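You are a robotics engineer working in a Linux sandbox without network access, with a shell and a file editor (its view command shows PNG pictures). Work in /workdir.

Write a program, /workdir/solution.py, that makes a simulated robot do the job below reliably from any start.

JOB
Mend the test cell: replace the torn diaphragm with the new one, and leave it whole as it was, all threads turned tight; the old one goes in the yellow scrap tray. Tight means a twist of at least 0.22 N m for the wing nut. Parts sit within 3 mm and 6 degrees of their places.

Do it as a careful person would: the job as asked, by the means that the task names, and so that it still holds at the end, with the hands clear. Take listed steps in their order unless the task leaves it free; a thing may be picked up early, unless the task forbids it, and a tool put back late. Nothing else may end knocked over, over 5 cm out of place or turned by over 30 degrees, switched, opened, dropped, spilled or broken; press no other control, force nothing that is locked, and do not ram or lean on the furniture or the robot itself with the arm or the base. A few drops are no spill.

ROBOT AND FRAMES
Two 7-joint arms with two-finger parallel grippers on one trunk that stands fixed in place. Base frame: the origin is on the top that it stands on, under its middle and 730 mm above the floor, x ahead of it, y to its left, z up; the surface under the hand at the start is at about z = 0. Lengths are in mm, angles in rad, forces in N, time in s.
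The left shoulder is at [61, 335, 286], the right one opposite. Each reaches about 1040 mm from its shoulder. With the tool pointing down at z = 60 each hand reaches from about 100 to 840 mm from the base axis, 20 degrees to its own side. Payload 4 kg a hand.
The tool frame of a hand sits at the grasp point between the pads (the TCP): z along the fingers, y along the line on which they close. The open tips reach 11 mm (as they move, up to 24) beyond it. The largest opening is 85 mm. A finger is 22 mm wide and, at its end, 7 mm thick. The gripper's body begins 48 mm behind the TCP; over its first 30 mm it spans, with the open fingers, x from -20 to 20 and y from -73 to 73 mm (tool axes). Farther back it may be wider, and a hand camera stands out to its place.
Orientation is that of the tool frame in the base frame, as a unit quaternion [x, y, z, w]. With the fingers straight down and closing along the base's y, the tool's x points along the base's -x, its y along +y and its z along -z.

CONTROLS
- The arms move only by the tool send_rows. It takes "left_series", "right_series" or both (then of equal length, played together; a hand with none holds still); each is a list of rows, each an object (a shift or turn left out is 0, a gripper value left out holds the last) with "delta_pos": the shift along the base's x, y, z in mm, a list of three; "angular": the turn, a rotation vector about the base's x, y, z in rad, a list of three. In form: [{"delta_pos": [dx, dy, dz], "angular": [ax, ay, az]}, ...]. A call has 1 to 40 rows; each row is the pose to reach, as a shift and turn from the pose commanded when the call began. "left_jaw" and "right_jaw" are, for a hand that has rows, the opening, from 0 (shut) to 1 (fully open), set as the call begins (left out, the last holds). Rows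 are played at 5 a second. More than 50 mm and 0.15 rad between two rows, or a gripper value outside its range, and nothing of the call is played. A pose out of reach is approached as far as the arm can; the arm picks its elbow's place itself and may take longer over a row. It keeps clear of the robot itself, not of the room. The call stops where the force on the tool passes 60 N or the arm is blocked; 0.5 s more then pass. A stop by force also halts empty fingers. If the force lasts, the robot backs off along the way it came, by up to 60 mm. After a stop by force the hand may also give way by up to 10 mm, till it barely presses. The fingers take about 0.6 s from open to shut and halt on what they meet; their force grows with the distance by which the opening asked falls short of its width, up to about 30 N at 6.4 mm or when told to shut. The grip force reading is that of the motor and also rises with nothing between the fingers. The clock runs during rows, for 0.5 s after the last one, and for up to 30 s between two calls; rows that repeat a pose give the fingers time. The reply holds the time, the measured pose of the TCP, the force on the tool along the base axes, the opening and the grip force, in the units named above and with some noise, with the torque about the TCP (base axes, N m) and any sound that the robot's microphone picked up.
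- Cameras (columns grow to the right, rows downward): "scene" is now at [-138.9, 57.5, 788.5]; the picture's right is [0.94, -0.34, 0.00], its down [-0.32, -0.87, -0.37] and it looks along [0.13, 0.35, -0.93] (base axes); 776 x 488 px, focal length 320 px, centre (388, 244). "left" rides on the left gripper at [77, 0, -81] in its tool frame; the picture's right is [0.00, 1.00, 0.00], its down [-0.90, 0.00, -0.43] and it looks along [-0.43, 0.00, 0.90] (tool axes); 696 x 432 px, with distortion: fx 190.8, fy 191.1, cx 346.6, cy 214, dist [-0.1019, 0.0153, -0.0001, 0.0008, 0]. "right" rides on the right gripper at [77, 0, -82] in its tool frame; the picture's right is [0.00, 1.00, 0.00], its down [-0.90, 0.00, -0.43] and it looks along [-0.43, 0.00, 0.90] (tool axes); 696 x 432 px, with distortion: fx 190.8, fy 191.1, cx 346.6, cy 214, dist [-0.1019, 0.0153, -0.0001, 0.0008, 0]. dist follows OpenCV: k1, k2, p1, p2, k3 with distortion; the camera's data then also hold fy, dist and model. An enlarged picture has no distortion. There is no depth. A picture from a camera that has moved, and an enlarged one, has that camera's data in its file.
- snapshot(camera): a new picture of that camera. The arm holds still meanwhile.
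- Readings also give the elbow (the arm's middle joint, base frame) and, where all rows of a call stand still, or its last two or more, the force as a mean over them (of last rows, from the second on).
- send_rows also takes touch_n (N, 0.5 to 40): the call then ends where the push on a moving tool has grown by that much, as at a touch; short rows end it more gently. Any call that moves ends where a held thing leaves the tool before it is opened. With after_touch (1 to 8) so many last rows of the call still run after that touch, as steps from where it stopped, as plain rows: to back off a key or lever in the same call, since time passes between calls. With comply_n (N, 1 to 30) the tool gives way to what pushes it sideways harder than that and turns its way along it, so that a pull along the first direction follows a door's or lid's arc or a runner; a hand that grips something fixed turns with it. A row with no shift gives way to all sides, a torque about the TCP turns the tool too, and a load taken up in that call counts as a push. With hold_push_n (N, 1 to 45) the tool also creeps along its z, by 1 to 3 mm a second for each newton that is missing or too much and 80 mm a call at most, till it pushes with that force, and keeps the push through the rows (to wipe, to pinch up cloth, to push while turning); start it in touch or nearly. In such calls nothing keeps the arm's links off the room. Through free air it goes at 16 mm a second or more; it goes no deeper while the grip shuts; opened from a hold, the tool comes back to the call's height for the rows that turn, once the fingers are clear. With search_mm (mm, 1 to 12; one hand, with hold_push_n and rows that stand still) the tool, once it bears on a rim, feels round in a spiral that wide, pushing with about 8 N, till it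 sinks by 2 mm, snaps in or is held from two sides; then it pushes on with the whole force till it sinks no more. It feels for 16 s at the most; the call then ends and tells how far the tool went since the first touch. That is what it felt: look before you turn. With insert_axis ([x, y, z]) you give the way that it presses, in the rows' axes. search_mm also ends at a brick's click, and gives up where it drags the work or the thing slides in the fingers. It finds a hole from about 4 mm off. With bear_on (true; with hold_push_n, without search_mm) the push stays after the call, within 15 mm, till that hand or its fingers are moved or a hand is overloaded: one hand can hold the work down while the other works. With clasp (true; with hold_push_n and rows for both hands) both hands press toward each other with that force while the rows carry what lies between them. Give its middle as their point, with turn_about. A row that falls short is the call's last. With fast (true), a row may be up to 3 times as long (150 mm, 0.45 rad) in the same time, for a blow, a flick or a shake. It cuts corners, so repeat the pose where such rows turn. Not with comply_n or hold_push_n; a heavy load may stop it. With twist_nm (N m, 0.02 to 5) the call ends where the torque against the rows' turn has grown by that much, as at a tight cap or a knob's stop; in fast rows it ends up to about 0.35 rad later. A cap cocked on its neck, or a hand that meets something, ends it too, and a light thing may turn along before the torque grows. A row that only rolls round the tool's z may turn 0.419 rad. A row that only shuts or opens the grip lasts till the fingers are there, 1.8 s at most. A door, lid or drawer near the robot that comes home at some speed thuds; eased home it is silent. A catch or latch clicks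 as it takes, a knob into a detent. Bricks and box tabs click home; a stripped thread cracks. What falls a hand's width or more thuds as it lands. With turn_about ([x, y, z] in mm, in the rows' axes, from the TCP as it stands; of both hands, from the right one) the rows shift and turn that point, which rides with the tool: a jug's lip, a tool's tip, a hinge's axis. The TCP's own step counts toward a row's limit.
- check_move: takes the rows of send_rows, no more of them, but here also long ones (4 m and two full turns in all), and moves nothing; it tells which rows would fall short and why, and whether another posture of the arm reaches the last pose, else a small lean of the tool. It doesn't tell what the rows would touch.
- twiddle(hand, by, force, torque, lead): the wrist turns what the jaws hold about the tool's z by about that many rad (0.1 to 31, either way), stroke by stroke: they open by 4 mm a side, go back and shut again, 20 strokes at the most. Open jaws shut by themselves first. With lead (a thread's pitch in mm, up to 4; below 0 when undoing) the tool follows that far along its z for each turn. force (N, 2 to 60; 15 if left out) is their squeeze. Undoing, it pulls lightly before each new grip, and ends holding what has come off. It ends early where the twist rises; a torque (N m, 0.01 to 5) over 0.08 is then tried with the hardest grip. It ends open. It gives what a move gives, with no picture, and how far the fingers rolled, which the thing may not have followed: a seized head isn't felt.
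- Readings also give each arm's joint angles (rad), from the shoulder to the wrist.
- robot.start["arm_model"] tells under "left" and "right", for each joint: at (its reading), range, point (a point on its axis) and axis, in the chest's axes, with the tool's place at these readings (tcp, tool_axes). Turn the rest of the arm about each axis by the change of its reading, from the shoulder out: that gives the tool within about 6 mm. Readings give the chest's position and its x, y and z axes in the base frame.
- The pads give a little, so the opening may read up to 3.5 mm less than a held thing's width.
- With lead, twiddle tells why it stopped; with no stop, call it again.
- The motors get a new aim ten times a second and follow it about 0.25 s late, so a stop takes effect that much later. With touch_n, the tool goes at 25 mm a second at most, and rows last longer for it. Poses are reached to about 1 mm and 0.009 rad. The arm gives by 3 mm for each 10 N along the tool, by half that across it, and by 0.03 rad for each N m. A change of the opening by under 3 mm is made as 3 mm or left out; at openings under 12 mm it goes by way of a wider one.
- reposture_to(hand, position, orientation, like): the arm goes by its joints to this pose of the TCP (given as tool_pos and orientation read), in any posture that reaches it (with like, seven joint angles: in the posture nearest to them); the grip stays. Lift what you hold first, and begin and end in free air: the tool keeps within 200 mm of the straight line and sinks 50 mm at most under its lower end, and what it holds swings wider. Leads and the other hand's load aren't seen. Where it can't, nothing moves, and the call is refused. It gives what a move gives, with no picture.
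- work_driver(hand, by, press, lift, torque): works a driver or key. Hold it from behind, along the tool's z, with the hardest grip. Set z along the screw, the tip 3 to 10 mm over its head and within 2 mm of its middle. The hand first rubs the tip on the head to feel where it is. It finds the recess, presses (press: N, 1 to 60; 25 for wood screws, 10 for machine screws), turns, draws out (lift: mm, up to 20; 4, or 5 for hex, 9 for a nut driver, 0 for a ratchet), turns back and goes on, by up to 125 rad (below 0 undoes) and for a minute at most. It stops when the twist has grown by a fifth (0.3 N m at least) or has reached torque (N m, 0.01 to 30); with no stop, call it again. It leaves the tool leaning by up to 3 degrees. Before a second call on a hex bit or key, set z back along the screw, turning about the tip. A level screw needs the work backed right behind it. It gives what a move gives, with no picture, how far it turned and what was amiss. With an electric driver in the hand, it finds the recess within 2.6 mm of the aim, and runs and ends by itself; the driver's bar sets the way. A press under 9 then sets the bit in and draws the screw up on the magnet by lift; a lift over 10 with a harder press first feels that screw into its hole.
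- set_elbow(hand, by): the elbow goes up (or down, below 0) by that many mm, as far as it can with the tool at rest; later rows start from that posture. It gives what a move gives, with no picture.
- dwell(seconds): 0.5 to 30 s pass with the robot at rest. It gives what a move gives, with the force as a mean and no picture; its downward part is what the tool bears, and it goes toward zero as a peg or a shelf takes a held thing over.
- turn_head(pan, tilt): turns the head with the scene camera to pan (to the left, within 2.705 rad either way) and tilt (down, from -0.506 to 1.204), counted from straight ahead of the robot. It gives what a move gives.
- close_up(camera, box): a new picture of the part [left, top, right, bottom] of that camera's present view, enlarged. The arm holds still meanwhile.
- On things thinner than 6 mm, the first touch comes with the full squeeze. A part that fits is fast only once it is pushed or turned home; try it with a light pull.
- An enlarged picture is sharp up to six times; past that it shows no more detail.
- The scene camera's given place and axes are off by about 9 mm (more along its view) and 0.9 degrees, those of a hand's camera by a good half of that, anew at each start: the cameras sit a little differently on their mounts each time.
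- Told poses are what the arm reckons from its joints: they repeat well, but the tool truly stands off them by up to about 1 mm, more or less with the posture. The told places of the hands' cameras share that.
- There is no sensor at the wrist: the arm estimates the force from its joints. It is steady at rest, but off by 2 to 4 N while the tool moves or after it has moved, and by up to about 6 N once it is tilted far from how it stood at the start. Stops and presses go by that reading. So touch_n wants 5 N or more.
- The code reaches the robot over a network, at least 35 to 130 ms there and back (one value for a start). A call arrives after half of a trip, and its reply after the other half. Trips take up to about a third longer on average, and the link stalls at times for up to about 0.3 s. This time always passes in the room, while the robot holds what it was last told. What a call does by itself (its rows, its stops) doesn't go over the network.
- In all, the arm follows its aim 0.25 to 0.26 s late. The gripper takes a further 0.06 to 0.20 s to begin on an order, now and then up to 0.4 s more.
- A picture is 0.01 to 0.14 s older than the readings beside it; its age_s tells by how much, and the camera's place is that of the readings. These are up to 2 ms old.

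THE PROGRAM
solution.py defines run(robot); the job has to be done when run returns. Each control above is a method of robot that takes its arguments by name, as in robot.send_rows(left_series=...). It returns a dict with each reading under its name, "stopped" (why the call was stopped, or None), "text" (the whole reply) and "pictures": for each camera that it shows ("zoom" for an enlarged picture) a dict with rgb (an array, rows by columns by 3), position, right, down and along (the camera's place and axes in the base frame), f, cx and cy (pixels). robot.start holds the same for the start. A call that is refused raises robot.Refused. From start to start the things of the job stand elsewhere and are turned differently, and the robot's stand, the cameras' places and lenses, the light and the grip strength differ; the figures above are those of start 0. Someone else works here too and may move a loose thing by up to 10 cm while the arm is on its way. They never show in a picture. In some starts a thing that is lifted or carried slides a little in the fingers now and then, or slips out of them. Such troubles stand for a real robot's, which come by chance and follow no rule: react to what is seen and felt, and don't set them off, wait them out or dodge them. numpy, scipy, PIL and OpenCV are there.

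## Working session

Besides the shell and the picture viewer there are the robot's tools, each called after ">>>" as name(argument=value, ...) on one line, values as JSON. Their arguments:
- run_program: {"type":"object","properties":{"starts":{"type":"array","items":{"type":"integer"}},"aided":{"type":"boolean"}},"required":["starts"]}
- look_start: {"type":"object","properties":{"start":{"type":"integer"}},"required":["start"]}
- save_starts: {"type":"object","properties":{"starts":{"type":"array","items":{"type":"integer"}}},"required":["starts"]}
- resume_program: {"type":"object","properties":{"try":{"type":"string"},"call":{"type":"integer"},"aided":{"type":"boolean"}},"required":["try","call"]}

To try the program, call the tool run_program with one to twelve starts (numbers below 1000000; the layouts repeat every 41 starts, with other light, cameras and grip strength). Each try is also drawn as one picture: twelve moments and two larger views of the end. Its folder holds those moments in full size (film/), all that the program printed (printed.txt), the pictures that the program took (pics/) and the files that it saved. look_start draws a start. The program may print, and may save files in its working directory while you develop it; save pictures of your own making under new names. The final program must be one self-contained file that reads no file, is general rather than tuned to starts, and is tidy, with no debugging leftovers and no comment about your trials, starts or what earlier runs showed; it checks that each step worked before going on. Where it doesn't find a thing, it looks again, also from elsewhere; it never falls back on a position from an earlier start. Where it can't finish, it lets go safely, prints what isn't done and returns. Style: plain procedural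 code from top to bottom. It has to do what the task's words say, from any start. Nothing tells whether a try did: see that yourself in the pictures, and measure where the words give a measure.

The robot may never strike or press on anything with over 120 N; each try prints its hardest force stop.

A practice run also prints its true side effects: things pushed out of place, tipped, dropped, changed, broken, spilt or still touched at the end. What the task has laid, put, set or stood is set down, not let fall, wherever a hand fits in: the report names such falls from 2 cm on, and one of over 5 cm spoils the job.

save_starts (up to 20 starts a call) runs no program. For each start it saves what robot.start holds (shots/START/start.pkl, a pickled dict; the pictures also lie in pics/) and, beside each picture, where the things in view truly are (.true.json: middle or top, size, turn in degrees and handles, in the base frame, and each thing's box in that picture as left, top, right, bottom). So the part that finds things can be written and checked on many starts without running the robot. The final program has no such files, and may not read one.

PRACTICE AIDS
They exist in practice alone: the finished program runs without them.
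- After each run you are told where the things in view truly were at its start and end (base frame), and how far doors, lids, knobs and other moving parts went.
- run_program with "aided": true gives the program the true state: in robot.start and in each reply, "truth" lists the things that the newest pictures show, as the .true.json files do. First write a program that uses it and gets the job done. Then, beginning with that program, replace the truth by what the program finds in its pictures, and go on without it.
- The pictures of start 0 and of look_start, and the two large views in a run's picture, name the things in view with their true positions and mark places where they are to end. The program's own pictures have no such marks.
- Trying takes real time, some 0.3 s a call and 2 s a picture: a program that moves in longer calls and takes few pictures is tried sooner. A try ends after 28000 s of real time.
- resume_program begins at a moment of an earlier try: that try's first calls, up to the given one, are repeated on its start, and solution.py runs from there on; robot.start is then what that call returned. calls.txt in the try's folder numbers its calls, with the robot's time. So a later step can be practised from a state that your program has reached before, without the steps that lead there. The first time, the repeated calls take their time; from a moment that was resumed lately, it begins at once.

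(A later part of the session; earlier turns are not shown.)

```bash
cd /workdir; ls; wc -l src/*; cat dev/build.sh; cat src/a_head.py src/b_shapes.py src/c_parts.py
```

```text
dev
pics
runs
shots
solution.py
src
src_016
src_019
start0
tab.py
   75 src/a_head.py
   93 src/b_shapes.py
   77 src/c_parts.py
  192 src/d_vision.py
  125 src/e_scene.py
  179 src/f_arm.py
  146 src/g_survey.py
  150 src/h_plan.py
  201 src/i_handle.py
  161 src/j_nuts.py
   65 src/k_job.py
 1464 total
#!/bin/bash
# build.sh [debug [extra.py]]
cd /workdir
python3 - "$@" <<'PY'
import glob,sys
s="\n\n\n".join(open(f).read().strip("\n") for f in sorted(glob.glob("src/[a-z]_*.py")))+"\n"
if len(sys.argv)>1: s+=open("dev/debug.py").read()
for x in sys.argv[2:]: s+=open(x).read()
open("solution.py","w").write(s)
PY
python3 -c "import ast;ast.parse(open('/workdir/solution.py').read())"; wc -l solution.py
"""Replace the torn diaphragm of the test cell.

One arm does the job while the other stands aside.  Every part is found by
fitting its outline to pictures of the hand camera, on the bench, in the cell
and in the fingers.  Lengths are in mm and angles in rad; a pose is a 4 x 4
matrix in the base frame, and a part's own origin is the middle of its foot.
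"""
import itertools
import math

import cv2
import numpy as np
from scipy.optimize import least_squares
from scipy.spatial import ConvexHull
from scipy.spatial.transform import Rotation

UP = np.array([0.0, 0.0, 1.0])
TURN = 2 * math.pi
DEG = math.pi / 180


# ---------------------------------------------------------------- geometry

def pose_of(place=(0, 0, 0), turn=(0, 0, 0)):
    pose = np.eye(4)
    pose[:3, :3] = Rotation.from_rotvec(turn).as_matrix()
    pose[:3, 3] = place
    return pose


def standing(place, yaw=0.0):
    return pose_of(place, yaw * UP)


def apply(pose, points):
    return np.asarray(points, float) @ pose[:3, :3].T + pose[:3, 3]


def inverse(pose):
    return np.linalg.inv(pose)


def shifted(pose, shift):
    return pose_of(shift) @ pose


def heading(angle):
    return np.array([math.cos(angle), math.sin(angle), 0.0])


def bearing(vector):
    return math.atan2(vector[1], vector[0])


def wrap(angle, period=TURN):
    return (angle + period / 2) % period - period / 2


def unit(vectors):
    return vectors / np.maximum(np.linalg.norm(vectors, axis=-1, keepdims=True), 1e-9)


def apart(a, b):
    """The level distance between two places."""
    return math.hypot(a[0] - b[0], a[1] - b[1])


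def tilt_of(pose):
    return math.acos(min(1.0, max(-1.0, pose[2, 2])))


def yaw_of(pose):
    return bearing(pose[:3, 0])


# ------------------------------------------------------------------ shapes

def hoops(profile):
    return np.array([r * heading(i * TURN / 16) + z * UP for r, z in profile for i in range(16)])


def lathe(profile, x=0.0):
    """A turned solid from its (radius, height) outline, counter-clockwise."""
    profile = np.array(profile, float)
    section = np.zeros((500, 200), np.uint8)
    cv2.fillPoly(section, [np.round(profile * 5).astype(np.int32)], 1)
    section = cv2.erode(section, np.ones((3, 3), np.uint8), borderValue=1)
    return {"kind": "lathe", "profile": profile, "at": np.array([x, 0.0, 0.0]), "section": section,
            "corners": hoops(profile) + (x, 0, 0)}


def prism(one_face, other_face):
    faces = np.array([one_face, other_face], float)
    corners = faces.reshape(-1, 3)
    return {"kind": "prism", "faces": faces, "planes": ConvexHull(corners).equations, "corners": corners}


def block(x0, x1, y0, y1, z0, z1):
    corners = [(x0, y0), (x1, y0), (x1, y1), (x0, y1)]
    return prism([(x, y, z0) for x, y in corners], [(x, y, z1) for x, y in corners])


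def coil(radius, wire, turns, heights):
    """A wound wire whose middle has these heights after these turns."""
    return {"kind": "coil", "radius": radius, "wire": wire, "turns": turns, "heights": heights,
            "corners": hoops([(radius + wire, heights[0] - wire), (radius + wire, heights[-1] + wire)])}


def inside(solid, points):
    if solid["kind"] == "prism":
        return (points @ solid["planes"][:, :3].T + solid["planes"][:, 3]).max(-1) < -0.15
    if solid["kind"] == "lathe":
        local = points - solid["at"]
        r = np.clip(np.hypot(local[..., 0], local[..., 1]) * 5 + 0.5, 0, 199).astype(int)
        z = np.clip(local[..., 2] * 5 + 0.5, 0, 499).astype(int)
        return (solid["section"][z, r] > 0) & (local[..., 2] > 0.2)
    laps = np.arctan2(points[..., 1:2], points[..., :1]) / TURN % 1 + np.arange(solid["turns"][-1])
    above = np.abs(points[..., 2:] - np.interp(laps, solid["turns"], solid["heights"])).min(-1)
    return np.hypot(np.hypot(points[..., 0], points[..., 1]) - solid["radius"], above) < solid["wire"] - 0.25


def along_line(a, b, gap):
    count = int(np.linalg.norm(b - a) / gap)
    share = (np.arange(count)[:, None] + 0.5) / max(count, 1)
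    return a + share * (b - a), np.tile(unit(b - a), (count, 1))


def outline(solid, eye, gap):
    """Points and directions along the edges and contours that an eye may see."""
    lines = []
    if solid["kind"] == "prism":
        one, other = solid["faces"]
        for i in range(len(one)):
            for a, b in ((one[i - 1], one[i]), (other[i - 1], other[i]), (one[i], other[i])):
                lines.append(along_line(a, b, gap))
    elif solid["kind"] == "lathe":
        sight = eye - solid["at"]
        for (r0, z0), (r, z) in zip(np.roll(solid["profile"], 1, 0), solid["profile"]):
            angles = np.linspace(0, TURN, int(TURN * r / gap), endpoint=False)
            out = np.stack([np.cos(angles), np.sin(angles), 0 * angles], 1)
            lines.append((solid["at"] + r * out + z * UP, np.cross(UP, out)))
            if r == r0 and z > z0 and math.hypot(*sight[:2]) > r > 0:
                for side in (-1, 1):
                    rim = heading(bearing(sight) + side * math.acos(r / math.hypot(*sight[:2])))
                    lines.append(along_line(solid["at"] + r * rim + z0 * UP, solid["at"] + r * rim + z * UP, gap))
    else:
        laps = np.linspace(0, solid["turns"][-1], int(solid["turns"][-1] * TURN * solid["radius"] / gap))
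        core = np.stack([solid["radius"] * np.cos(TURN * laps), solid["radius"] * np.sin(TURN * laps),
                         np.interp(laps, solid["turns"], solid["heights"])], 1)
        run = unit(np.gradient(core, axis=0))
        out = unit(np.cross(run, eye - core)) * solid["wire"]
        lines += [(core + out, run), (core - out, run)]
    return np.concatenate([line[0] for line in lines]), np.concatenate([line[1] for line in lines])


def hidden(points, eye, bodies):
    """Which points lie behind or in one of the bodies, given as (solids, pose)."""
    steps = 0.7 * 1.11 ** np.arange(50) + 0.35 * np.arange(50)
    rays = points[:, None] + unit(eye - points)[:, None] * steps[:, None]
    rays = np.where((steps < np.linalg.norm(eye - points, axis=1)[:, None])[..., None], rays, eye)
    covered = np.zeros(len(points), bool)
    for solids, pose in bodies:
        local = apply(inverse(pose), rays)
        for solid in solids:
            covered[~covered] = inside(solid, local[~covered]).any(1)
    return covered


# ------------------------------------------------------------------- parts

STUD_X = 68.1
PITCH = 1.25
HEXAGON = [5.5 * heading(i * TURN / 6) for i in range(6)]
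WING = [(7.1, 11.3), (18.75, 17.5), (18.75, 28), (-18.75, 28), (-18.75, 17.5), (-7.1, 11.3)]

PLATE = block(-105.8, 105.8, -45.4, 45.4, 0, 5.4)
BODY = block(-83.1, 83.1, -36.1, 36.1, 5.4, 41.9)
BOLTS = [prism([p + (x, y, 5.4) for p in HEXAGON], [p + (x, y, 10.8) for p in HEXAGON])
         for x in (-96, 96) for y in (-33.8, 33.8)]
STUDS = [lathe([(0, 42), (4, 42), (4, 68), (3, 69), (0, 69)], x) for x in (-STUD_X, STUD_X)]
COVER = [block(-83, 83, -29, 29, 0, 8), lathe([(0, 8), (22, 8), (22, 35), (19, 38), (0, 38)])]
NUT = [lathe([(0, 0), (9.45, 0), (9.45, 10.3), (8.45, 11.3), (0, 11.3)]),
       prism([(x, -3.75, z) for x, z in WING], [(x, 3.75, z) for x, z in WING])]
CAP = [lathe([(0, 0), (11, 0), (11, 5), (16, 5), (16, 13), (13, 16), (0, 16)])]
SPRING = [coil(14.1, 1.7, [0, 0.65, 5.35, 6], [1.9, 1.9, 28.3, 28.3])]
PISTON = [lathe([(7.5, 0), (19, 0), (19, 6), (11, 6), (11, 26.2), (10.2, 27), (8.3, 27), (7.5, 26.2)])]
RING = [lathe([(21, 0), (28, 0), (28, 13), (27, 14), (22, 14), (21, 13)])]
DIAPHRAGM = [lathe([(0, 0), (27.5, 0), (27.5, 3), (20.9, 3), (19.4, 3), (7, 3), (7, 17.5), (5.5, 19), (0, 19)])]
TRAY = [block(-65, 65, -55, 55, 0, 4), block(-65, -62, -55, 55, 4, 28), block(62, 65, -55, 55, 4, 28),
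        block(-62, 62, -55, -52, 4, 28), block(-62, 62, 52, 55, 4, 28)]
TRAY_FLOOR = 4.0

# seat: the height of the foot in the cell; entry: how deep it goes in; grip: the TCP's height over the foot;
# opening: of the jaws before and after; width: where they take it; period: the turn after which it looks the same.
FIELDS = ("solids", "seat", "entry", "grip", "opening", "width", "period")
PARTS = {name: dict(zip(FIELDS, values)) for name, *values in (
    ("first wing nut", NUT, 61, 8, 38, 36, 7.5, TURN / 2),
    ("second wing nut", NUT, 61, 8, 38, 36, 7.5, TURN / 2),
    ("cover", COVER, 53, 33, 39, 65, 44, TURN / 2),
    ("spring cap", CAP, 70, 5, 29.5, 50, 32, 0),
    ("spring", SPRING, 45, 21, 35.5, 50, 32, TURN),
    ("piston", PISTON, 39, 16, 39.5, 40, 22, 0),
    ("clamp ring", RING, 39, 3, 26, 72, 56, 0),
    ("torn diaphragm", DIAPHRAGM, 36, 6, 31, 35, 14, 0),
    ("new diaphragm", DIAPHRAGM, 36, 6, 31, 35, 14, 0))}
NUTS = {"first wing nut": -STUD_X, "second wing nut": STUD_X}
STACK = ["cover", "spring cap", "spring", "piston", "clamp ring"]


def moved(solid, x, z):
    if solid["kind"] == "prism":
        return prism(*(solid["faces"] + (x, 0, z)))
    return lathe(solid["profile"] + (0, z), x)


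CLOSED_CELL = ([PLATE] + BOLTS + [BODY] + [moved(solid, 0, 53) for solid in COVER]
               + [moved(solid, x, 61) for x in (-STUD_X, STUD_X) for solid in NUT])
CELL_SHADES = [0.25] + [1.0] * 4 + [0.75, 1.0, 1.0] + [0.6, 0.18] * 2


def tip_of(opening):
    """How far the finger tips reach beyond the TCP."""
    return float(np.interp(opening, [0, 20, 40, 56, 72, 85], [24, 24, 22.6, 19.9, 16, 11]))


def fingers(opening):
    """The gripper as blocks in the tool frame."""
    tip, pad = tip_of(opening), opening / 2
    return [block(-x, x, side * (pad + inner), side * (pad + outer), tip - back, tip - front)
            for side in (-1, 1)
            for x, inner, outer, back, front in ((11.5, -0.3, 8, 38, -0.5), (8, 6, 16, 50, 6), (14, 6, 26, 75, 36))]


def hand_points(opening):
    """Points on the fingers, the palm, the camera and the wrist, in the tool frame."""
    solids = fingers(opening) + [block(-20, 20, -45, 45, -78, -48), block(-38, 38, -45, 45, -130, -70),
                                 block(38, 100, -45, 45, -120, -70), block(-50, 50, -50, 50, -260, -130)]
    return np.concatenate([outline(solid, UP, 7)[0] for solid in solids] + [solid["corners"] for solid in solids])


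def part_points(solids):
    """Points on and in a part, in its own frame."""
    rim = np.concatenate([outline(solid, UP, 7)[0] if solid["kind"] == "prism" else solid["corners"]
                          for solid in solids])
    return np.concatenate([rim, rim * (0.5, 0.5, 1), rim * (1, 0, 1)])
```

```bash
cd /workdir; cat src/d_vision.py src/e_scene.py
```

```text
# ------------------------------------------------------------------ vision

def view_of(picture, mount=np.eye(4)):
    """A picture with its camera; mount is the camera's true pose in its told one."""
    told = np.eye(4)
    told[:3] = np.stack([picture[key] for key in ("right", "down", "along", "position")], 1)
    told[:3, :3] = Rotation.from_matrix(told[:3, :3]).as_matrix()
    return {"told": told, "pose": told @ mount, "rgb": np.asarray(picture["rgb"]), "dist": picture.get("dist"),
            "focal": np.array([picture["f"], picture.get("fy", picture["f"])]),
            "centre": np.array([picture["cx"], picture["cy"]]), "fingers": [], "slopes": {}}


def project(view, points):
    local = apply(inverse(view["pose"]), points)
    flat = local[..., :2] / np.maximum(local[..., 2:], 1e-3)
    if view["dist"] is not None:
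        k1, k2, p1, p2, k3 = view["dist"]
        flat = np.clip(flat, -9, 9)
        x, y = flat[..., 0], flat[..., 1]
        r2 = x * x + y * y
        gain = 1 + r2 * (k1 + r2 * (k2 + r2 * k3))
        flat = np.stack([x * gain + 2 * p1 * x * y + p2 * (r2 + 2 * x * x),
                         y * gain + p1 * (r2 + 2 * y * y) + 2 * p2 * x * y], -1)
    return flat * view["focal"] + view["centre"] - 0.5


def in_frame(view, pixels, margin=4):
    rows, columns = view["rgb"].shape[:2]
    return ((pixels >= margin) & (pixels < np.array([columns, rows]) - margin)).all(-1)


def pixels_per_mm(view, point):
    return view["focal"][0] / max(30.0, apply(inverse(view["pose"]), point)[2])


def pick_up(image, pixels):
    """The image's values at any array of pixel places."""
    flat = np.clip(pixels, -5, 5000).astype(np.float32).reshape(-1, pixels.shape[-2], 2)
    values = [cv2.remap(image, flat[i:i + 30000], None, cv2.INTER_LINEAR) for i in range(0, len(flat), 30000)]
    return np.concatenate(values).reshape(pixels.shape[:-1] + image.shape[2:])


def slopes(view, blur):
    """The picture's structure tensor, in units of its own grain."""
    blur = max(1.0, round(blur * 2) / 2)
    if blur not in view["slopes"]:
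        smooth = cv2.GaussianBlur(np.log(view["rgb"].astype(np.float32) + 25), (0, 0), blur)
        dx, dy = (cv2.Sobel(smooth, cv2.CV_32F, *order) for order in ((1, 0), (0, 1)))
        tensor = np.stack([(dx * dx).sum(2), (dx * dy).sum(2), (dy * dy).sum(2)], 2)
        grain = max(np.median(tensor[::3, ::3, 0] + tensor[::3, ::3, 2]), (0.03 / blur) ** 2)
        view["slopes"][blur] = tensor / np.float32(grain)
    return view["slopes"][blur]


def edge_strength(tensor, pixels, normals):
    """How much steeper the picture is across an edge than along it."""
    xx, xy, yy = np.moveaxis(pick_up(tensor, pixels), -1, 0)
    nx, ny = normals[..., 0], normals[..., 1]
    across = np.maximum(xx * nx * nx + 2 * xy * nx * ny + yy * ny * ny, 0)
    return np.maximum(np.sqrt(across) - 1.5 * np.sqrt(np.maximum(xx + yy - across, 0)), 0)


def seen_edges(view, solids, pose, others, gap):
    """The part's edge points and directions, in its own frame, that show in the view."""
    eye = view["pose"][:3, 3]
    lines = [outline(solid, apply(inverse(pose), eye), gap) for solid in solids]
    points, runs = (np.concatenate(column) for column in zip(*lines))
    keep = in_frame(view, project(view, apply(pose, points)))
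    points, runs = points[keep], runs[keep]
    keep = ~hidden(apply(pose, points), eye, [(solids, pose)] + list(others) + view["fingers"])
    return points[keep], runs[keep]


def edges_in_picture(view, pose, points, runs):
    pixels = project(view, apply(pose, points))
    ahead = unit(project(view, apply(pose, points + 0.1 * runs)) - pixels)
    return pixels, ahead[:, ::-1] * (1, -1)


def edge_offsets(view, pixels, normals, reach):
    """For each edge point, the way to the likeliest edge within reach, and a weight."""
    steps = np.linspace(-1, 1, 33) * max(2.0 * reach, 2.5)
    strength = edge_strength(slopes(view, reach / 4), pixels[:, None] + normals[:, None] * steps[:, None],
                             normals[:, None])
    before, here, after = strength[:, :-2], strength[:, 1:-1], strength[:, 2:]
    merit = (here >= before) * (here > after) * here / (here + 4) * np.exp(-0.5 * (steps[1:-1] / max(reach, 1)) ** 2)
    best = np.arange(len(pixels)), merit.argmax(1)
    bend = np.minimum(before[best] - 2 * here[best] + after[best], -1e-6)
    offsets = steps[1:-1][best[1]] + np.clip((before[best] - after[best]) / (2 * bend), -1, 1) * (steps[1] - steps[0])
    return offsets, merit[best] * (here[best] > 1.5)


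def nudged(pose, step, frame):
    """The pose shifted and turned by six numbers in the axes of a frame."""
    return frame @ pose_of(step[:3], step[3:]) @ inverse(frame) @ pose


def fit_step(rows, offsets, weights, reach, total, spread):
    """One robust least-squares step; spread is how far each number may stray from zero."""
    step = np.zeros(len(spread))
    for _ in range(4):
        weight = weights / (1 + ((offsets - rows @ step) / (0.5 * reach)) ** 2) ** 2 / reach ** 2
        step = np.linalg.solve(rows.T @ (rows * weight[:, None]) + np.diag(spread ** -2.0),
                               rows.T @ (weight * offsets) - total / spread ** 2)
    return step


def refine(view, solids, pose, others, spread, frame=None, reaches=(1.0, 0.6, 0.4, 0.3, 0.25), gap=1.5):
    """Draws the part's edges onto those of the picture; gives the pose and how well they match."""
    frame = pose if frame is None else frame
    spread = np.maximum(spread, 1e-6)
    total = np.zeros(6)
    scale = pixels_per_mm(view, pose[:3, 3])
    for i, reach in enumerate(reaches):
        now = nudged(pose, total, frame)
        if i in (0, len(reaches) // 2):
            points, runs = seen_edges(view, solids, now, others, gap)
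        if len(points) < 12:
            return now, 0.0
        pixels, normals = edges_in_picture(view, now, points, runs)
        offsets, weights = edge_offsets(view, pixels, normals, reach * scale)
        rows = np.stack([((project(view, apply(nudged(pose, total + step, frame), points)) - pixels) * normals).sum(1)
                         for step in 1e-4 * np.eye(6)], 1) / 1e-4
        total += fit_step(rows, offsets, weights, max(reach * scale, 1.0), total, spread)
    now = nudged(pose, total, frame)
    offsets, weights = edge_offsets(view, *edges_in_picture(view, now, points, runs), 0.25 * scale)
    return now, float(np.mean(weights * (np.abs(offsets) < max(0.4 * scale, 1.0))))


def search(view, solids, poses, others, shifts, coarse, count=1, gap=2.5):
    """The best few of the poses, each tried at all the shifts, which lie about coarse apart."""
    found = []
    for pose in poses:
        points, runs = seen_edges(view, solids, pose, others, gap)
        if len(points) < 12:
            continue
        normals = edges_in_picture(view, pose, points, runs)[1]
        tensor = slopes(view, 0.6 * coarse * pixels_per_mm(view, pose[:3, 3]))
        strength = edge_strength(tensor, project(view, apply(pose, points) + shifts[:, None]), normals)
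        scores = (strength / (strength + 4)).mean(1)
        for _ in range(count):
            best = scores.argmax()
            found.append((float(scores[best]), shifted(pose, shifts[best])))
            scores[np.linalg.norm(shifts - shifts[best], axis=1) < 2.5 * coarse] = -1
    return [pose for _, pose in sorted(found, key=lambda pair: -pair[0])[:count]]


def grid(reach, step, one=(1, 0, 0), other=(0, 1, 0)):
    ticks = np.arange(-round(reach / step), round(reach / step) + 1) * step
    return (ticks[:, None, None] * np.array(one) + ticks[None, :, None] * np.array(other)).reshape(-1, 3)


def calibrate(views, solids, guesses):
    """Fits a standing thing's place and yaw together with the camera's mount; guesses has a pose per view."""
    spread = np.array([1e3, 1e3, 1e3, 6, 6, 6, 0.012, 0.012, 0.012])
    numbers = np.r_[guesses[-1][:2, 3], yaw_of(guesses[-1]), np.zeros(6)]

    def arrange(values):
        for view in views:
            view["pose"] = view["told"] @ pose_of(values[3:6], values[6:])
        return standing((values[0], values[1], 0), values[2])

    def misfit(values):
        pose = arrange(values)
        return np.concatenate([((project(view, apply(pose, points)) - targets) * normals).sum(1)
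                               for view, (points, targets, normals) in zip(views, matches)]
                              + [0.3 * (values / spread)[3:]])

    for reaches in ((2.5, 2, 1.5, 1, 0.7, 0.5), (0.7, 0.5, 0.4)):
        matches = []
        for view, guess in zip(views, guesses):
            pose = refine(view, solids, guess, [], [3, 3, 3, 0.01, 0.01, 0.03], reaches=reaches, gap=3.0)[0]
            points, runs = seen_edges(view, solids, pose, [], 3.0)
            pixels, normals = edges_in_picture(view, pose, points, runs)
            scale = pixels_per_mm(view, pose[:3, 3])
            offsets, weights = edge_offsets(view, pixels, normals, 0.4 * scale)
            matches.append((points, pixels + offsets[:, None] * normals, normals * weights[:, None] ** 0.5 / scale))
        numbers = least_squares(misfit, numbers, loss="soft_l1", f_scale=0.15, x_scale=[1, 1, 0.01] + [1] * 3 + [0.01] * 3).x
        guesses = [arrange(numbers)] * len(views)
    return guesses[0], pose_of(numbers[3:6], numbers[6:]), float(np.percentile(np.abs(misfit(numbers)), 75))


def edge_profiles(view, pose, points, runs):
    """How the picture's edge strength runs across each of a part's edge points, scaled for comparing."""
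    pixels, normals = edges_in_picture(view, pose, points, runs)
    scale = pixels_per_mm(view, pose[:3, 3])
    steps = np.linspace(-1.8, 1.8, 19)[:, None] * scale
    strength = edge_strength(slopes(view, 0.25 * scale), pixels[:, None] + normals[:, None] * steps, normals[:, None])
    strength = strength / (strength + 4)
    return unit((strength - strength.mean(1, keepdims=True)).ravel())


MAP_STEP = 2.0


def on_level(view, pixels, height):
    """Where the sight lines through pixels of an undistorted view meet a level plane."""
    rays = np.c_[(np.asarray(pixels) + 0.5 - view["centre"]) / view["focal"], np.ones(len(pixels))] @ view["pose"][:3, :3].T
    eye = view["pose"][:3, 3]
    return eye + rays * ((height - eye[2]) / np.minimum(rays[:, 2:], -0.05))


def cell_candidates(view, count):
    """Where the head camera's picture looks most like a drawing of the closed cell."""
    grey = cv2.GaussianBlur(np.log(view["rgb"].astype(np.float32).mean(2) + 15), (0, 0), 0.8)
    grey = cv2.copyMakeBorder(grey, 200, 200, 200, 200, cv2.BORDER_REPLICATE)
    found = []
    for place in grid(900, 120):
        middle = project(view, place + 40 * UP)
        if np.linalg.norm(place) > 950 or not in_frame(view, middle, -10):
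            continue
        column, row = np.round(middle).astype(int) + 200
        for yaw in np.arange(0, 180, 9) * DEG:
            drawing = np.ones((240, 240), np.float32)
            for solid, shade in zip(CLOSED_CELL, CELL_SHADES):
                pixels = project(view, apply(standing(place, yaw), solid["corners"])) - middle + 120
                cv2.fillConvexPoly(drawing, cv2.convexHull(np.round(pixels).astype(np.int32)), shade)
            mask = cv2.dilate((drawing < 1).astype(np.uint8), np.ones((9, 9), np.uint8))
            cv2.fillConvexPoly(mask, cv2.convexHull(cv2.findNonZero(mask)), 1)
            x, y, w, h = cv2.boundingRect(mask)
            drawing = cv2.GaussianBlur(np.log(drawing), (0, 0), 1.2)[y:y + h, x:x + w]
            window = grey[row + y - 150:row + y + h - 90, column + x - 150:column + x + w - 90]
            scores = cv2.matchTemplate(window, drawing, cv2.TM_CCOEFF_NORMED, mask=mask[y:y + h, x:x + w])
            score, at = cv2.minMaxLoc(np.where(np.abs(scores) <= 1, scores, 0))[1::2]
            found.append((score, standing(on_level(view, [middle + at - 30], 40)[0] - 40 * UP, yaw)))
    best = []
    for score, pose in sorted(found, key=lambda pair: -pair[0]):
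        if len(best) < count and all(apart(pose[:3, 3], other[:3, 3]) > 60 for _, other in best):
            best.append((score, pose))
    return best


def disc(radius):
    return cv2.getStructuringElement(cv2.MORPH_ELLIPSE, (2 * round(radius / MAP_STEP) + 1,) * 2)


def on_map(places, points):
    return (np.asarray(points)[..., 1::-1] - places[0, 0, 1::-1]) / MAP_STEP


def footprint(places, solid, pose):
    mask = np.zeros(places.shape[:2], np.uint8)
    corners = np.round(on_map(places, apply(pose, solid["corners"]))).astype(np.int32)
    return cv2.fillConvexPoly(mask, cv2.convexHull(corners), 1)


def colours_on_map(view, places, height):
    """The view laid onto a level plane, as logarithms of its colours, and what of the plane it shows."""
    points = places + height * UP
    pixels = project(view, points)
    local = apply(inverse(view["pose"]), points)
    shown = in_frame(view, pixels) & (np.hypot(local[..., 0], local[..., 1]) < 2.2 * local[..., 2])
    smooth = cv2.GaussianBlur(np.log(view["rgb"].astype(np.float32) + 15), (0, 0), 0.8)
    return pick_up(smooth, pixels), shown


def past_the_robot(view, places, columns):
    """Which places the view shows with neither its own gripper nor one of the robot's columns in the way."""
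    eye = view["pose"][:3, 3]
    rays = (places - eye)[..., :2]
    shown = np.ones(places.shape[:2], bool)
    for foot, radius in columns:
        share = np.clip(rays @ (foot - eye)[:2] / np.maximum((rays ** 2).sum(2), 1), 0, 1)
        shown &= np.linalg.norm(eye[:2] + share[..., None] * rays - foot[:2], axis=2) > radius + 6
    solids, tool = view["fingers"][0]
    start, ends = apply(inverse(tool), eye), apply(inverse(tool), places)
    for x in (15, -15):
        passing = start + (ends - start) * (start[0] - x) / np.maximum(start[0] - ends[..., :1], 1e-3)
        shown &= (passing[..., 2] > 22) | ((np.abs(passing[..., 1]) < 30) & (passing[..., 2] > -35)) | (np.abs(passing[..., 1]) > 90)
    return shown


def bare_bench(view, places, cell, columns):
    """One where the view shows smooth, bench-coloured ground that reaches up to the cell, else minus one or nought."""
    colours, shown = colours_on_map(view, places, 0)
    shown &= past_the_robot(view, places, columns)
    eye = view["pose"][:3, 3]
    corners = apply(cell, np.concatenate([solid["corners"] for solid in CLOSED_CELL]))
    shadow = {"corners": eye + (corners - eye) * eye[2] / (eye[2] - corners[:, 2:])}
    shown &= footprint(places, shadow, np.eye(4)) == 0
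    tensor = pick_up(slopes(view, 1), project(view, places))
    smooth = shown & (tensor[..., 0] + tensor[..., 2] < 8)
    plate = footprint(places, PLATE, cell)
    beside = (cv2.dilate(plate, disc(60)) > cv2.dilate(plate, disc(20))) & smooth
    if beside.sum() < 200:
        return np.zeros(plate.shape)
    tint = colours - np.median(colours[beside], 0)
    smooth &= (np.ptp(tint, axis=2) < 0.3) & (np.abs(tint.mean(2)) < 0.75)
    smooth = cv2.morphologyEx(smooth.astype(np.uint8), cv2.MORPH_OPEN, disc(10))
    labels = cv2.connectedComponents(smooth, connectivity=4)[1]
    names, counts = np.unique(labels[beside & (smooth > 0)], return_counts=True)
    return shown * (2.0 * np.isin(labels, names[counts > 120]) - 1)


def patches(view, places, height, test, sizes):
    """The poses of the patches of one colour on a level plane that have about these two sizes."""
    colours, shown = colours_on_map(view, places, height)
    tint = colours - np.median(colours[shown] - colours[shown][:, 1:2], 0)
    mask = cv2.morphologyEx((shown & test(*np.moveaxis(tint, 2, 0))).astype(np.uint8), cv2.MORPH_CLOSE, disc(4))
    found = []
    for contour in cv2.findContours(mask, cv2.RETR_EXTERNAL, cv2.CHAIN_APPROX_SIMPLE)[0]:
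        corners = cv2.boxPoints(cv2.minAreaRect(contour))[:, ::-1] * MAP_STEP + places[0, 0, :2]
        sides = sorted((corners[1] - corners[0], corners[2] - corners[1]), key=np.linalg.norm, reverse=True)
        misfit = np.abs(np.linalg.norm(sides, axis=1) + MAP_STEP - sizes).max()
        if misfit < 0.15 * sizes[0] + 4:
            found.append((misfit, standing((*corners.mean(0), 0), bearing(sides[0]))))
    return sorted(found, key=lambda pair: pair[0])


def is_red(red, green, blue):
    return (red - green > 0.55) & (green - blue < 0.35)


def is_yellow(red, green, blue):
    return (green - blue > 0.42) & (red - green > 0.05) & (red - green < 0.55)
```

```bash
cd /workdir; cat src/f_arm.py src/g_survey.py
```

```text
# ----------------------------------------------------------------- the arm
# A stance is five numbers: the TCP's place, the azimuth of the camera's side of the hand,
# and how far the fingers lean toward that side.

STILL = [{"delta_pos": [0.0, 0.0, 0.0]}]
SIDES = {"right": 1, "left": -1}
WRIST = 310.0
SHOULDER = 286.0
CLEAR = 150.0


class Trouble(Exception):
    """A step that can't be finished."""


def order(job, control, **arguments):
    reply = getattr(job["robot"], control)(**arguments)
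    job["readings"].update(reply)
    return reply


def reading(job, name):
    return job["readings"][job["hand"] + "_" + name]


def tool_pose(job):
    return pose_of(reading(job, "tool_pos"), Rotation.from_quat(reading(job, "orientation")).as_rotvec())


def tool_at(stance):
    return standing(stance[:3], stance[3]) @ pose_of(turn=(0, -stance[4], 0)) @ np.diag([1.0, -1, -1, 1])


def arm_bearing(job, place):
    return bearing(place[:3] - job["bases"][job["hand"]])


def stance_now(job):
    """The present stance, with the azimuth counted the way the wrist is wound."""
    tool = tool_pose(job)
    wound = arm_bearing(job, tool[:3, 3]) + SIDES[job["hand"]] * reading(job, "joint angles")[6]
    azimuth = wound + wrap(bearing(tool[:3, 1]) + TURN / 4 - wound)
    return np.r_[tool[:3, 3], azimuth, math.asin(tool[:3, 2] @ heading(azimuth))]


def at_height(stance, height):
    return np.r_[stance[:2], height, stance[3:]]


def between(stances, step, turn):
    """The stances after the first on a way through all of them, at most a step and a turn apart."""
    way = []
    for start, goal in zip(stances, stances[1:]):
        change = goal - start
        count = max(1, math.ceil(np.linalg.norm(change[:3]) / step), math.ceil(math.hypot(*change[3:]) / turn))
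        way += [start + change * (i + 1) / count for i in range(count)]
    return way


def rows_through(job, stances):
    now, rows, last = tool_pose(job), [], np.zeros(3)
    for stance in stances:
        tool = tool_at(stance)
        turn = Rotation.from_matrix(tool[:3, :3] @ now[:3, :3].T).as_rotvec()
        last = min((turn, turn - TURN * unit(turn)), key=lambda vector: np.linalg.norm(vector - last))
        rows.append({"delta_pos": (tool[:3, 3] - now[:3, 3]).tolist(), "angular": last.tolist()})
    return rows


def straight_rows(shift, step=45.0):
    count = max(1, math.ceil(np.linalg.norm(shift) / step))
    return [{"delta_pos": (shift * (i + 1) / count).tolist()} for i in range(count)]


def rolling_rows(roll, lift=0.0):
    """Rows that ease into and out of a roll about the upright, which keeps the hand on its axis."""
    count = max(2, math.ceil(abs(roll) / 0.16))
    shares = (1 - np.cos(np.arange(1, count + 1) * math.pi / count)) / 2
    return [{"delta_pos": [0.0, 0.0, lift * share], "angular": [0.0, 0.0, roll * share]} for share in shares]


def follow_held(job):
    """Keeps track of the carried part; one that has left the fingers is thought to stand below."""
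    name = job["held"]["name"]
    pose = tool_pose(job) @ job["held"]["pose"]
    if reading(job, "opening") < 3:
        print(f"The {name} has slipped out of the fingers.")
        pose = standing(pose[:3, 3] * (1, 1, 0), yaw_of(pose))
        job["held"] = None
    job["things"][name]["pose"] = pose


def send(job, rows, opening=None, **options):
    """Plays rows on the working hand; tells whether the call was stopped."""
    options[job["hand"] + "_series"] = rows
    if opening is not None:
        options[job["hand"] + "_jaw"] = min(1.0, opening / 85)
    stopped = order(job, "send_rows", **options)["stopped"]
    if job["held"]:
        follow_held(job)
    return bool(stopped)


def reachable(job, stances):
    rows = rows_through(job, between([stance_now(job)] + stances, 300, 0.7))
    try:
        return not any("fall short" in key for key in job["robot"].check_move(**{job["hand"] + "_series": rows}))
    except job["robot"].Refused:
        return False


def arrived(job, goal, slack=3.0):
    miss = stance_now(job) - goal
    return np.linalg.norm(miss[:3]) < slack and math.hypot(*miss[3:]) < 0.02 + slack / 100


def keep_elbow_up(job):
    height = reading(job, "elbow")[2]
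    if height < 460 or (height < 600 and abs(reading(job, "joint angles")[2]) > 0.7):
        try:
            order(job, "set_elbow", hand=job["hand"], by=120)
        except job["robot"].Refused:
            pass


def glide(job, goal, opening=None, step=45.0, **options):
    """Moves in a straight line to a stance; tells whether the hand got there."""
    for _ in range(6):
        way = between([stance_now(job), goal], step, 0.135)
        if send(job, rows_through(job, way[:16]), opening, **options) or len(way) <= 16:
            break
        keep_elbow_up(job)
    return arrived(job, goal)


def rise(job, height):
    now = stance_now(job)
    return now[2] > height - 3 or glide(job, at_height(now, height))


def travel(job, goal, opening=None):
    """Goes up, across and down to a stance in free air; tells whether the hand got there."""
    if not rise(job, min(goal[2], CLEAR)):
        return False
    glide(job, at_height(goal, max(goal[2], stance_now(job)[2] if apart(goal, stance_now(job)) > 150 else 0)), opening)
    keep_elbow_up(job)
    return arrived(job, goal) or (apart(goal, stance_now(job)) < 25 and glide(job, goal))


def feel_down(job, goal, heights):
    """Comes down by stages at these heights over a stance, which keeps the joints' play taken up.

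    Tells whether nothing was in the way."""
    stages = [at_height(goal, goal[2] + height) for height in heights]
    glide(job, stages[0])
    return all(glide(job, stage, step=5, touch_n=12) or glide(job, stage, step=2, touch_n=12) for stage in stages[1:])


def press_down(job, height, force):
    """Sinks slowly to a height of the TCP; tells whether it touched something before."""
    depth = min(58.0, max(1.0, stance_now(job)[2] - height))
    return send(job, straight_rows(-depth * UP, 1.5), touch_n=force)


def take_view(job, middle=None, half=0.0):
    """A picture of the hand camera: its whole view, or enlarged round a point."""
    if middle is None:
        picture = order(job, "snapshot", camera=job["hand"])["pictures"][job["hand"]]
        job["lens"] = dict(view_of(picture), pose=inverse(tool_pose(job)) @ view_of(picture)["told"])
    else:
        lens = dict(job["lens"], pose=tool_pose(job) @ job["lens"]["pose"] @ job["mount"])
        size = np.array(lens["rgb"].shape[1::-1], float)
        reach = min(200.0, max(36.0, half * pixels_per_mm(lens, middle)))
        pixel = np.clip(project(lens, middle), reach, size - reach)
        box = np.r_[pixel - reach, pixel + reach].tolist()
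        picture = order(job, "close_up", camera=job["hand"], box=box)["pictures"]["zoom"]
    return dict(view_of(picture, job["mount"]), fingers=[(fingers(reading(job, "opening")), tool_pose(job))])


# -------------------------------------------------------------- the survey

HIGH = 350.0
GOOD_FIT = 0.25


def stand_aside(job, hand, place):
    """Lifts the hand that isn't needed and swings it away from a place."""
    job["hand"] = hand
    rise(job, HIGH + 50)
    base, start = job["bases"][hand], stance_now(job)
    first, radius = arm_bearing(job, start), apart(start, base)
    swing = arm_bearing(job, place) - SIDES[hand] * 120 * DEG - first
    if swing * SIDES[hand] < 0:
        way = [np.r_[base + (radius + (500 - radius) * share) * heading(first + swing * share) + start[2] * UP,
                     start[3] + swing * share, 0] for share in np.linspace(0, 1, int(abs(swing) / 0.07) + 2)[1:]]
        send(job, rows_through(job, way[:40]))


def easy_azimuth(job, place):
    return arm_bearing(job, place) - SIDES[job["hand"]] * 35 * DEG


def cell_seen_from_above(job, guess):
    """Takes the better placed hand high over a guess; gives the cell's pose if it is there."""
    place = guess[:3, 3]
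    idle, hand = sorted(SIDES, key=lambda name: -abs(apart(place, job["bases"][name]) - 480))
    job["hand"] = hand
    rise(job, HIGH)
    stand_aside(job, idle, place)
    job["hand"] = hand
    yaw = easy_azimuth(job, place) + wrap(yaw_of(guess) - easy_azimuth(job, place), TURN / 2)
    stance = np.r_[place[:2], HIGH, yaw, 0]
    if not (reachable(job, [stance]) and travel(job, stance, 85)):
        return None
    take_view(job)
    view = take_view(job, place + 40 * UP, 170)
    poses = [standing(place, yaw + turn) for turn in np.arange(-15, 16, 2.5) * DEG]
    pose = search(view, CLOSED_CELL, poses, [], grid(54, 3), 3, gap=6)[0]
    pose, quality = refine(view, CLOSED_CELL, pose, [], [4, 4, 8, 0.01, 0.01, 0.05], reaches=(3, 2, 1.5, 1, 1), gap=3)
    return standing(pose[:3, 3] * (1, 1, 0), yaw_of(pose)) if quality > GOOD_FIT else None


def find_cell(job):
    pictures = job["robot"].start["pictures"]
    pan, tilt = job["readings"]["head pan, tilt"]
    for look in (None, (pan + 0.5, tilt), (pan - 0.5, tilt), (0.0, 0.9), (-pan, tilt)):
        if look:
            order(job, "turn_head", pan=float(np.clip(look[0], -2.7, 2.7)), tilt=min(look[1], 1.2))
            pictures = order(job, "snapshot", camera="scene")["pictures"]
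        for score, guess in cell_candidates(view_of(pictures["scene"]), 3):
            pose = cell_seen_from_above(job, guess) if score > 0.45 else None
            if pose is not None:
                return pose
    raise Trouble("the test cell was not found")


def measure_cell(job, guess):
    """Views the closed cell from several sides; gives its pose and wide views of the bench round it."""
    place = guess[:3, 3]
    yaw = easy_azimuth(job, place) + wrap(yaw_of(guess) - easy_azimuth(job, place))
    wide, close, guesses = [], [], []
    for along, height, roll in ((0, 240, 60), (60, 240, 0), (-60, 240, 0), (-20, 150, 0), (0, 150, -70),
                                (0, 150, -135), (0, 240, -135)):
        stance = np.r_[place + along * heading(yaw) + height * UP, yaw + SIDES[job["hand"]] * roll * DEG, 0]
        if reachable(job, [stance]) and travel(job, stance):
            wide.append(take_view(job))
            close.append(take_view(job, place + 40 * UP, 115))
            guesses.append(search(close[-1], CLOSED_CELL, [guess], [], grid(21, 1.5), 1.5, gap=5)[0])
    if len(close) < 3:
        raise Trouble("the hand can't view the cell from enough sides")
    pose, job["mount"], residual = calibrate(close, CLOSED_CELL, guesses)
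    if residual > 0.9:
        raise Trouble("the cell doesn't look as it should")
    for view in wide:
        view["pose"] = view["told"] @ job["mount"]
    return pose, wide


def columns(job):
    """The robot's own uprights, as (foot, radius)."""
    return [(base, 50) for base in job["bases"].values()] + [(np.zeros(3), 62)]


def map_ground(job):
    """Notes how high the unknown things may be that stand where the bench wasn't seen bare."""
    places = job["places"]
    known = sum(footprint(places, thing["solids"][0], thing["pose"]) for thing in job["things"].values())
    unknown = (~job["bare"] & (cv2.dilate(known, disc(14)) == 0)).astype(np.uint8)
    unknown = cv2.morphologyEx(unknown, cv2.MORPH_OPEN, disc(4))
    depth = cv2.distanceTransform(unknown, cv2.DIST_L2, 5) * MAP_STEP
    job["ground"] = unknown * np.minimum(12 + 2.5 * depth, 280).astype(np.float32)
    for foot, radius in columns(job):
        job["ground"][np.linalg.norm(places - foot, axis=2) < radius - 10] = 160


def spot_by_colour(job, name, views):
    """The pose of the tray or of a loose diaphragm, from the view that shows it best."""
    look = (24, is_yellow, (130, 110)) if name == "tray" else (3, is_red, (55, 55))
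    found = [patch for view in views for patch in patches(view, job["places"], *look)]
    taken = [thing["pose"][:3, 3] for other, thing in job["things"].items()
             if other != name and thing["solids"] is DIAPHRAGM and name != "tray"]
    found = [patch for patch in found if all(apart(patch[1][:3, 3], place) > 40 for place in taken)]
    return min(found, key=lambda patch: patch[0])[1] if found else None


def lookouts(job, place):
    """Goes to one high stance after the other, over a place and round the cell, and yields the view from each."""
    middle = job["things"]["cell"]["pose"][:3, 3]
    spots = [place * (1, 1, 0), middle] + [middle + 110 * heading(angle) for angle in np.arange(6) * TURN / 6]
    for spot in spots:
        for turn in (0, -60 * DEG):
            stance = np.r_[spot + 240 * UP, easy_azimuth(job, spot) + SIDES[job["hand"]] * turn, 0]
            way = [at_height(stance_now(job), max(CLEAR, stance_now(job)[2])), stance]
            if (passable(job, [job["ground"]] * 2, hand_points(85), way) and reachable(job, way)
                    and travel(job, stance)):
                yield take_view(job)
                break


def find_by_colour(job, name, views, place):
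    """Notes where the tray or the new diaphragm stands, from views at hand or else from the lookouts."""
    for some in itertools.chain([views], ([view] for view in lookouts(job, place))):
        pose = spot_by_colour(job, name, some)
        if pose is not None:
            job["things"][name] = {"solids": TRAY if name == "tray" else DIAPHRAGM, "pose": pose}
            return
    raise Trouble(f"the {name} was not found")


def seat_of(job, name):
    return job["things"]["cell"]["pose"] @ standing((NUTS.get(name, 0), 0, PARTS[name]["seat"]))


def survey(job):
    """Finds the cell, the bare bench, the tray and the new diaphragm."""
    cell, views = measure_cell(job, find_cell(job))
    job["things"]["cell"] = {"solids": [PLATE, BODY] + BOLTS + STUDS, "pose": cell}
    for name in list(NUTS) + STACK + ["torn diaphragm"]:
        job["things"][name] = {"solids": PARTS[name]["solids"], "pose": seat_of(job, name)}
    job["places"] = (cell[:3, 3] + grid(420, MAP_STEP)).reshape(421, 421, 3)
    job["bare"] = sum(bare_bench(view, job["places"], cell, columns(job)) for view in views) > 0
    map_ground(job)
    for name in ("tray", "new diaphragm"):
        find_by_colour(job, name, views, cell[:3, 3])
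    map_ground(job)
```

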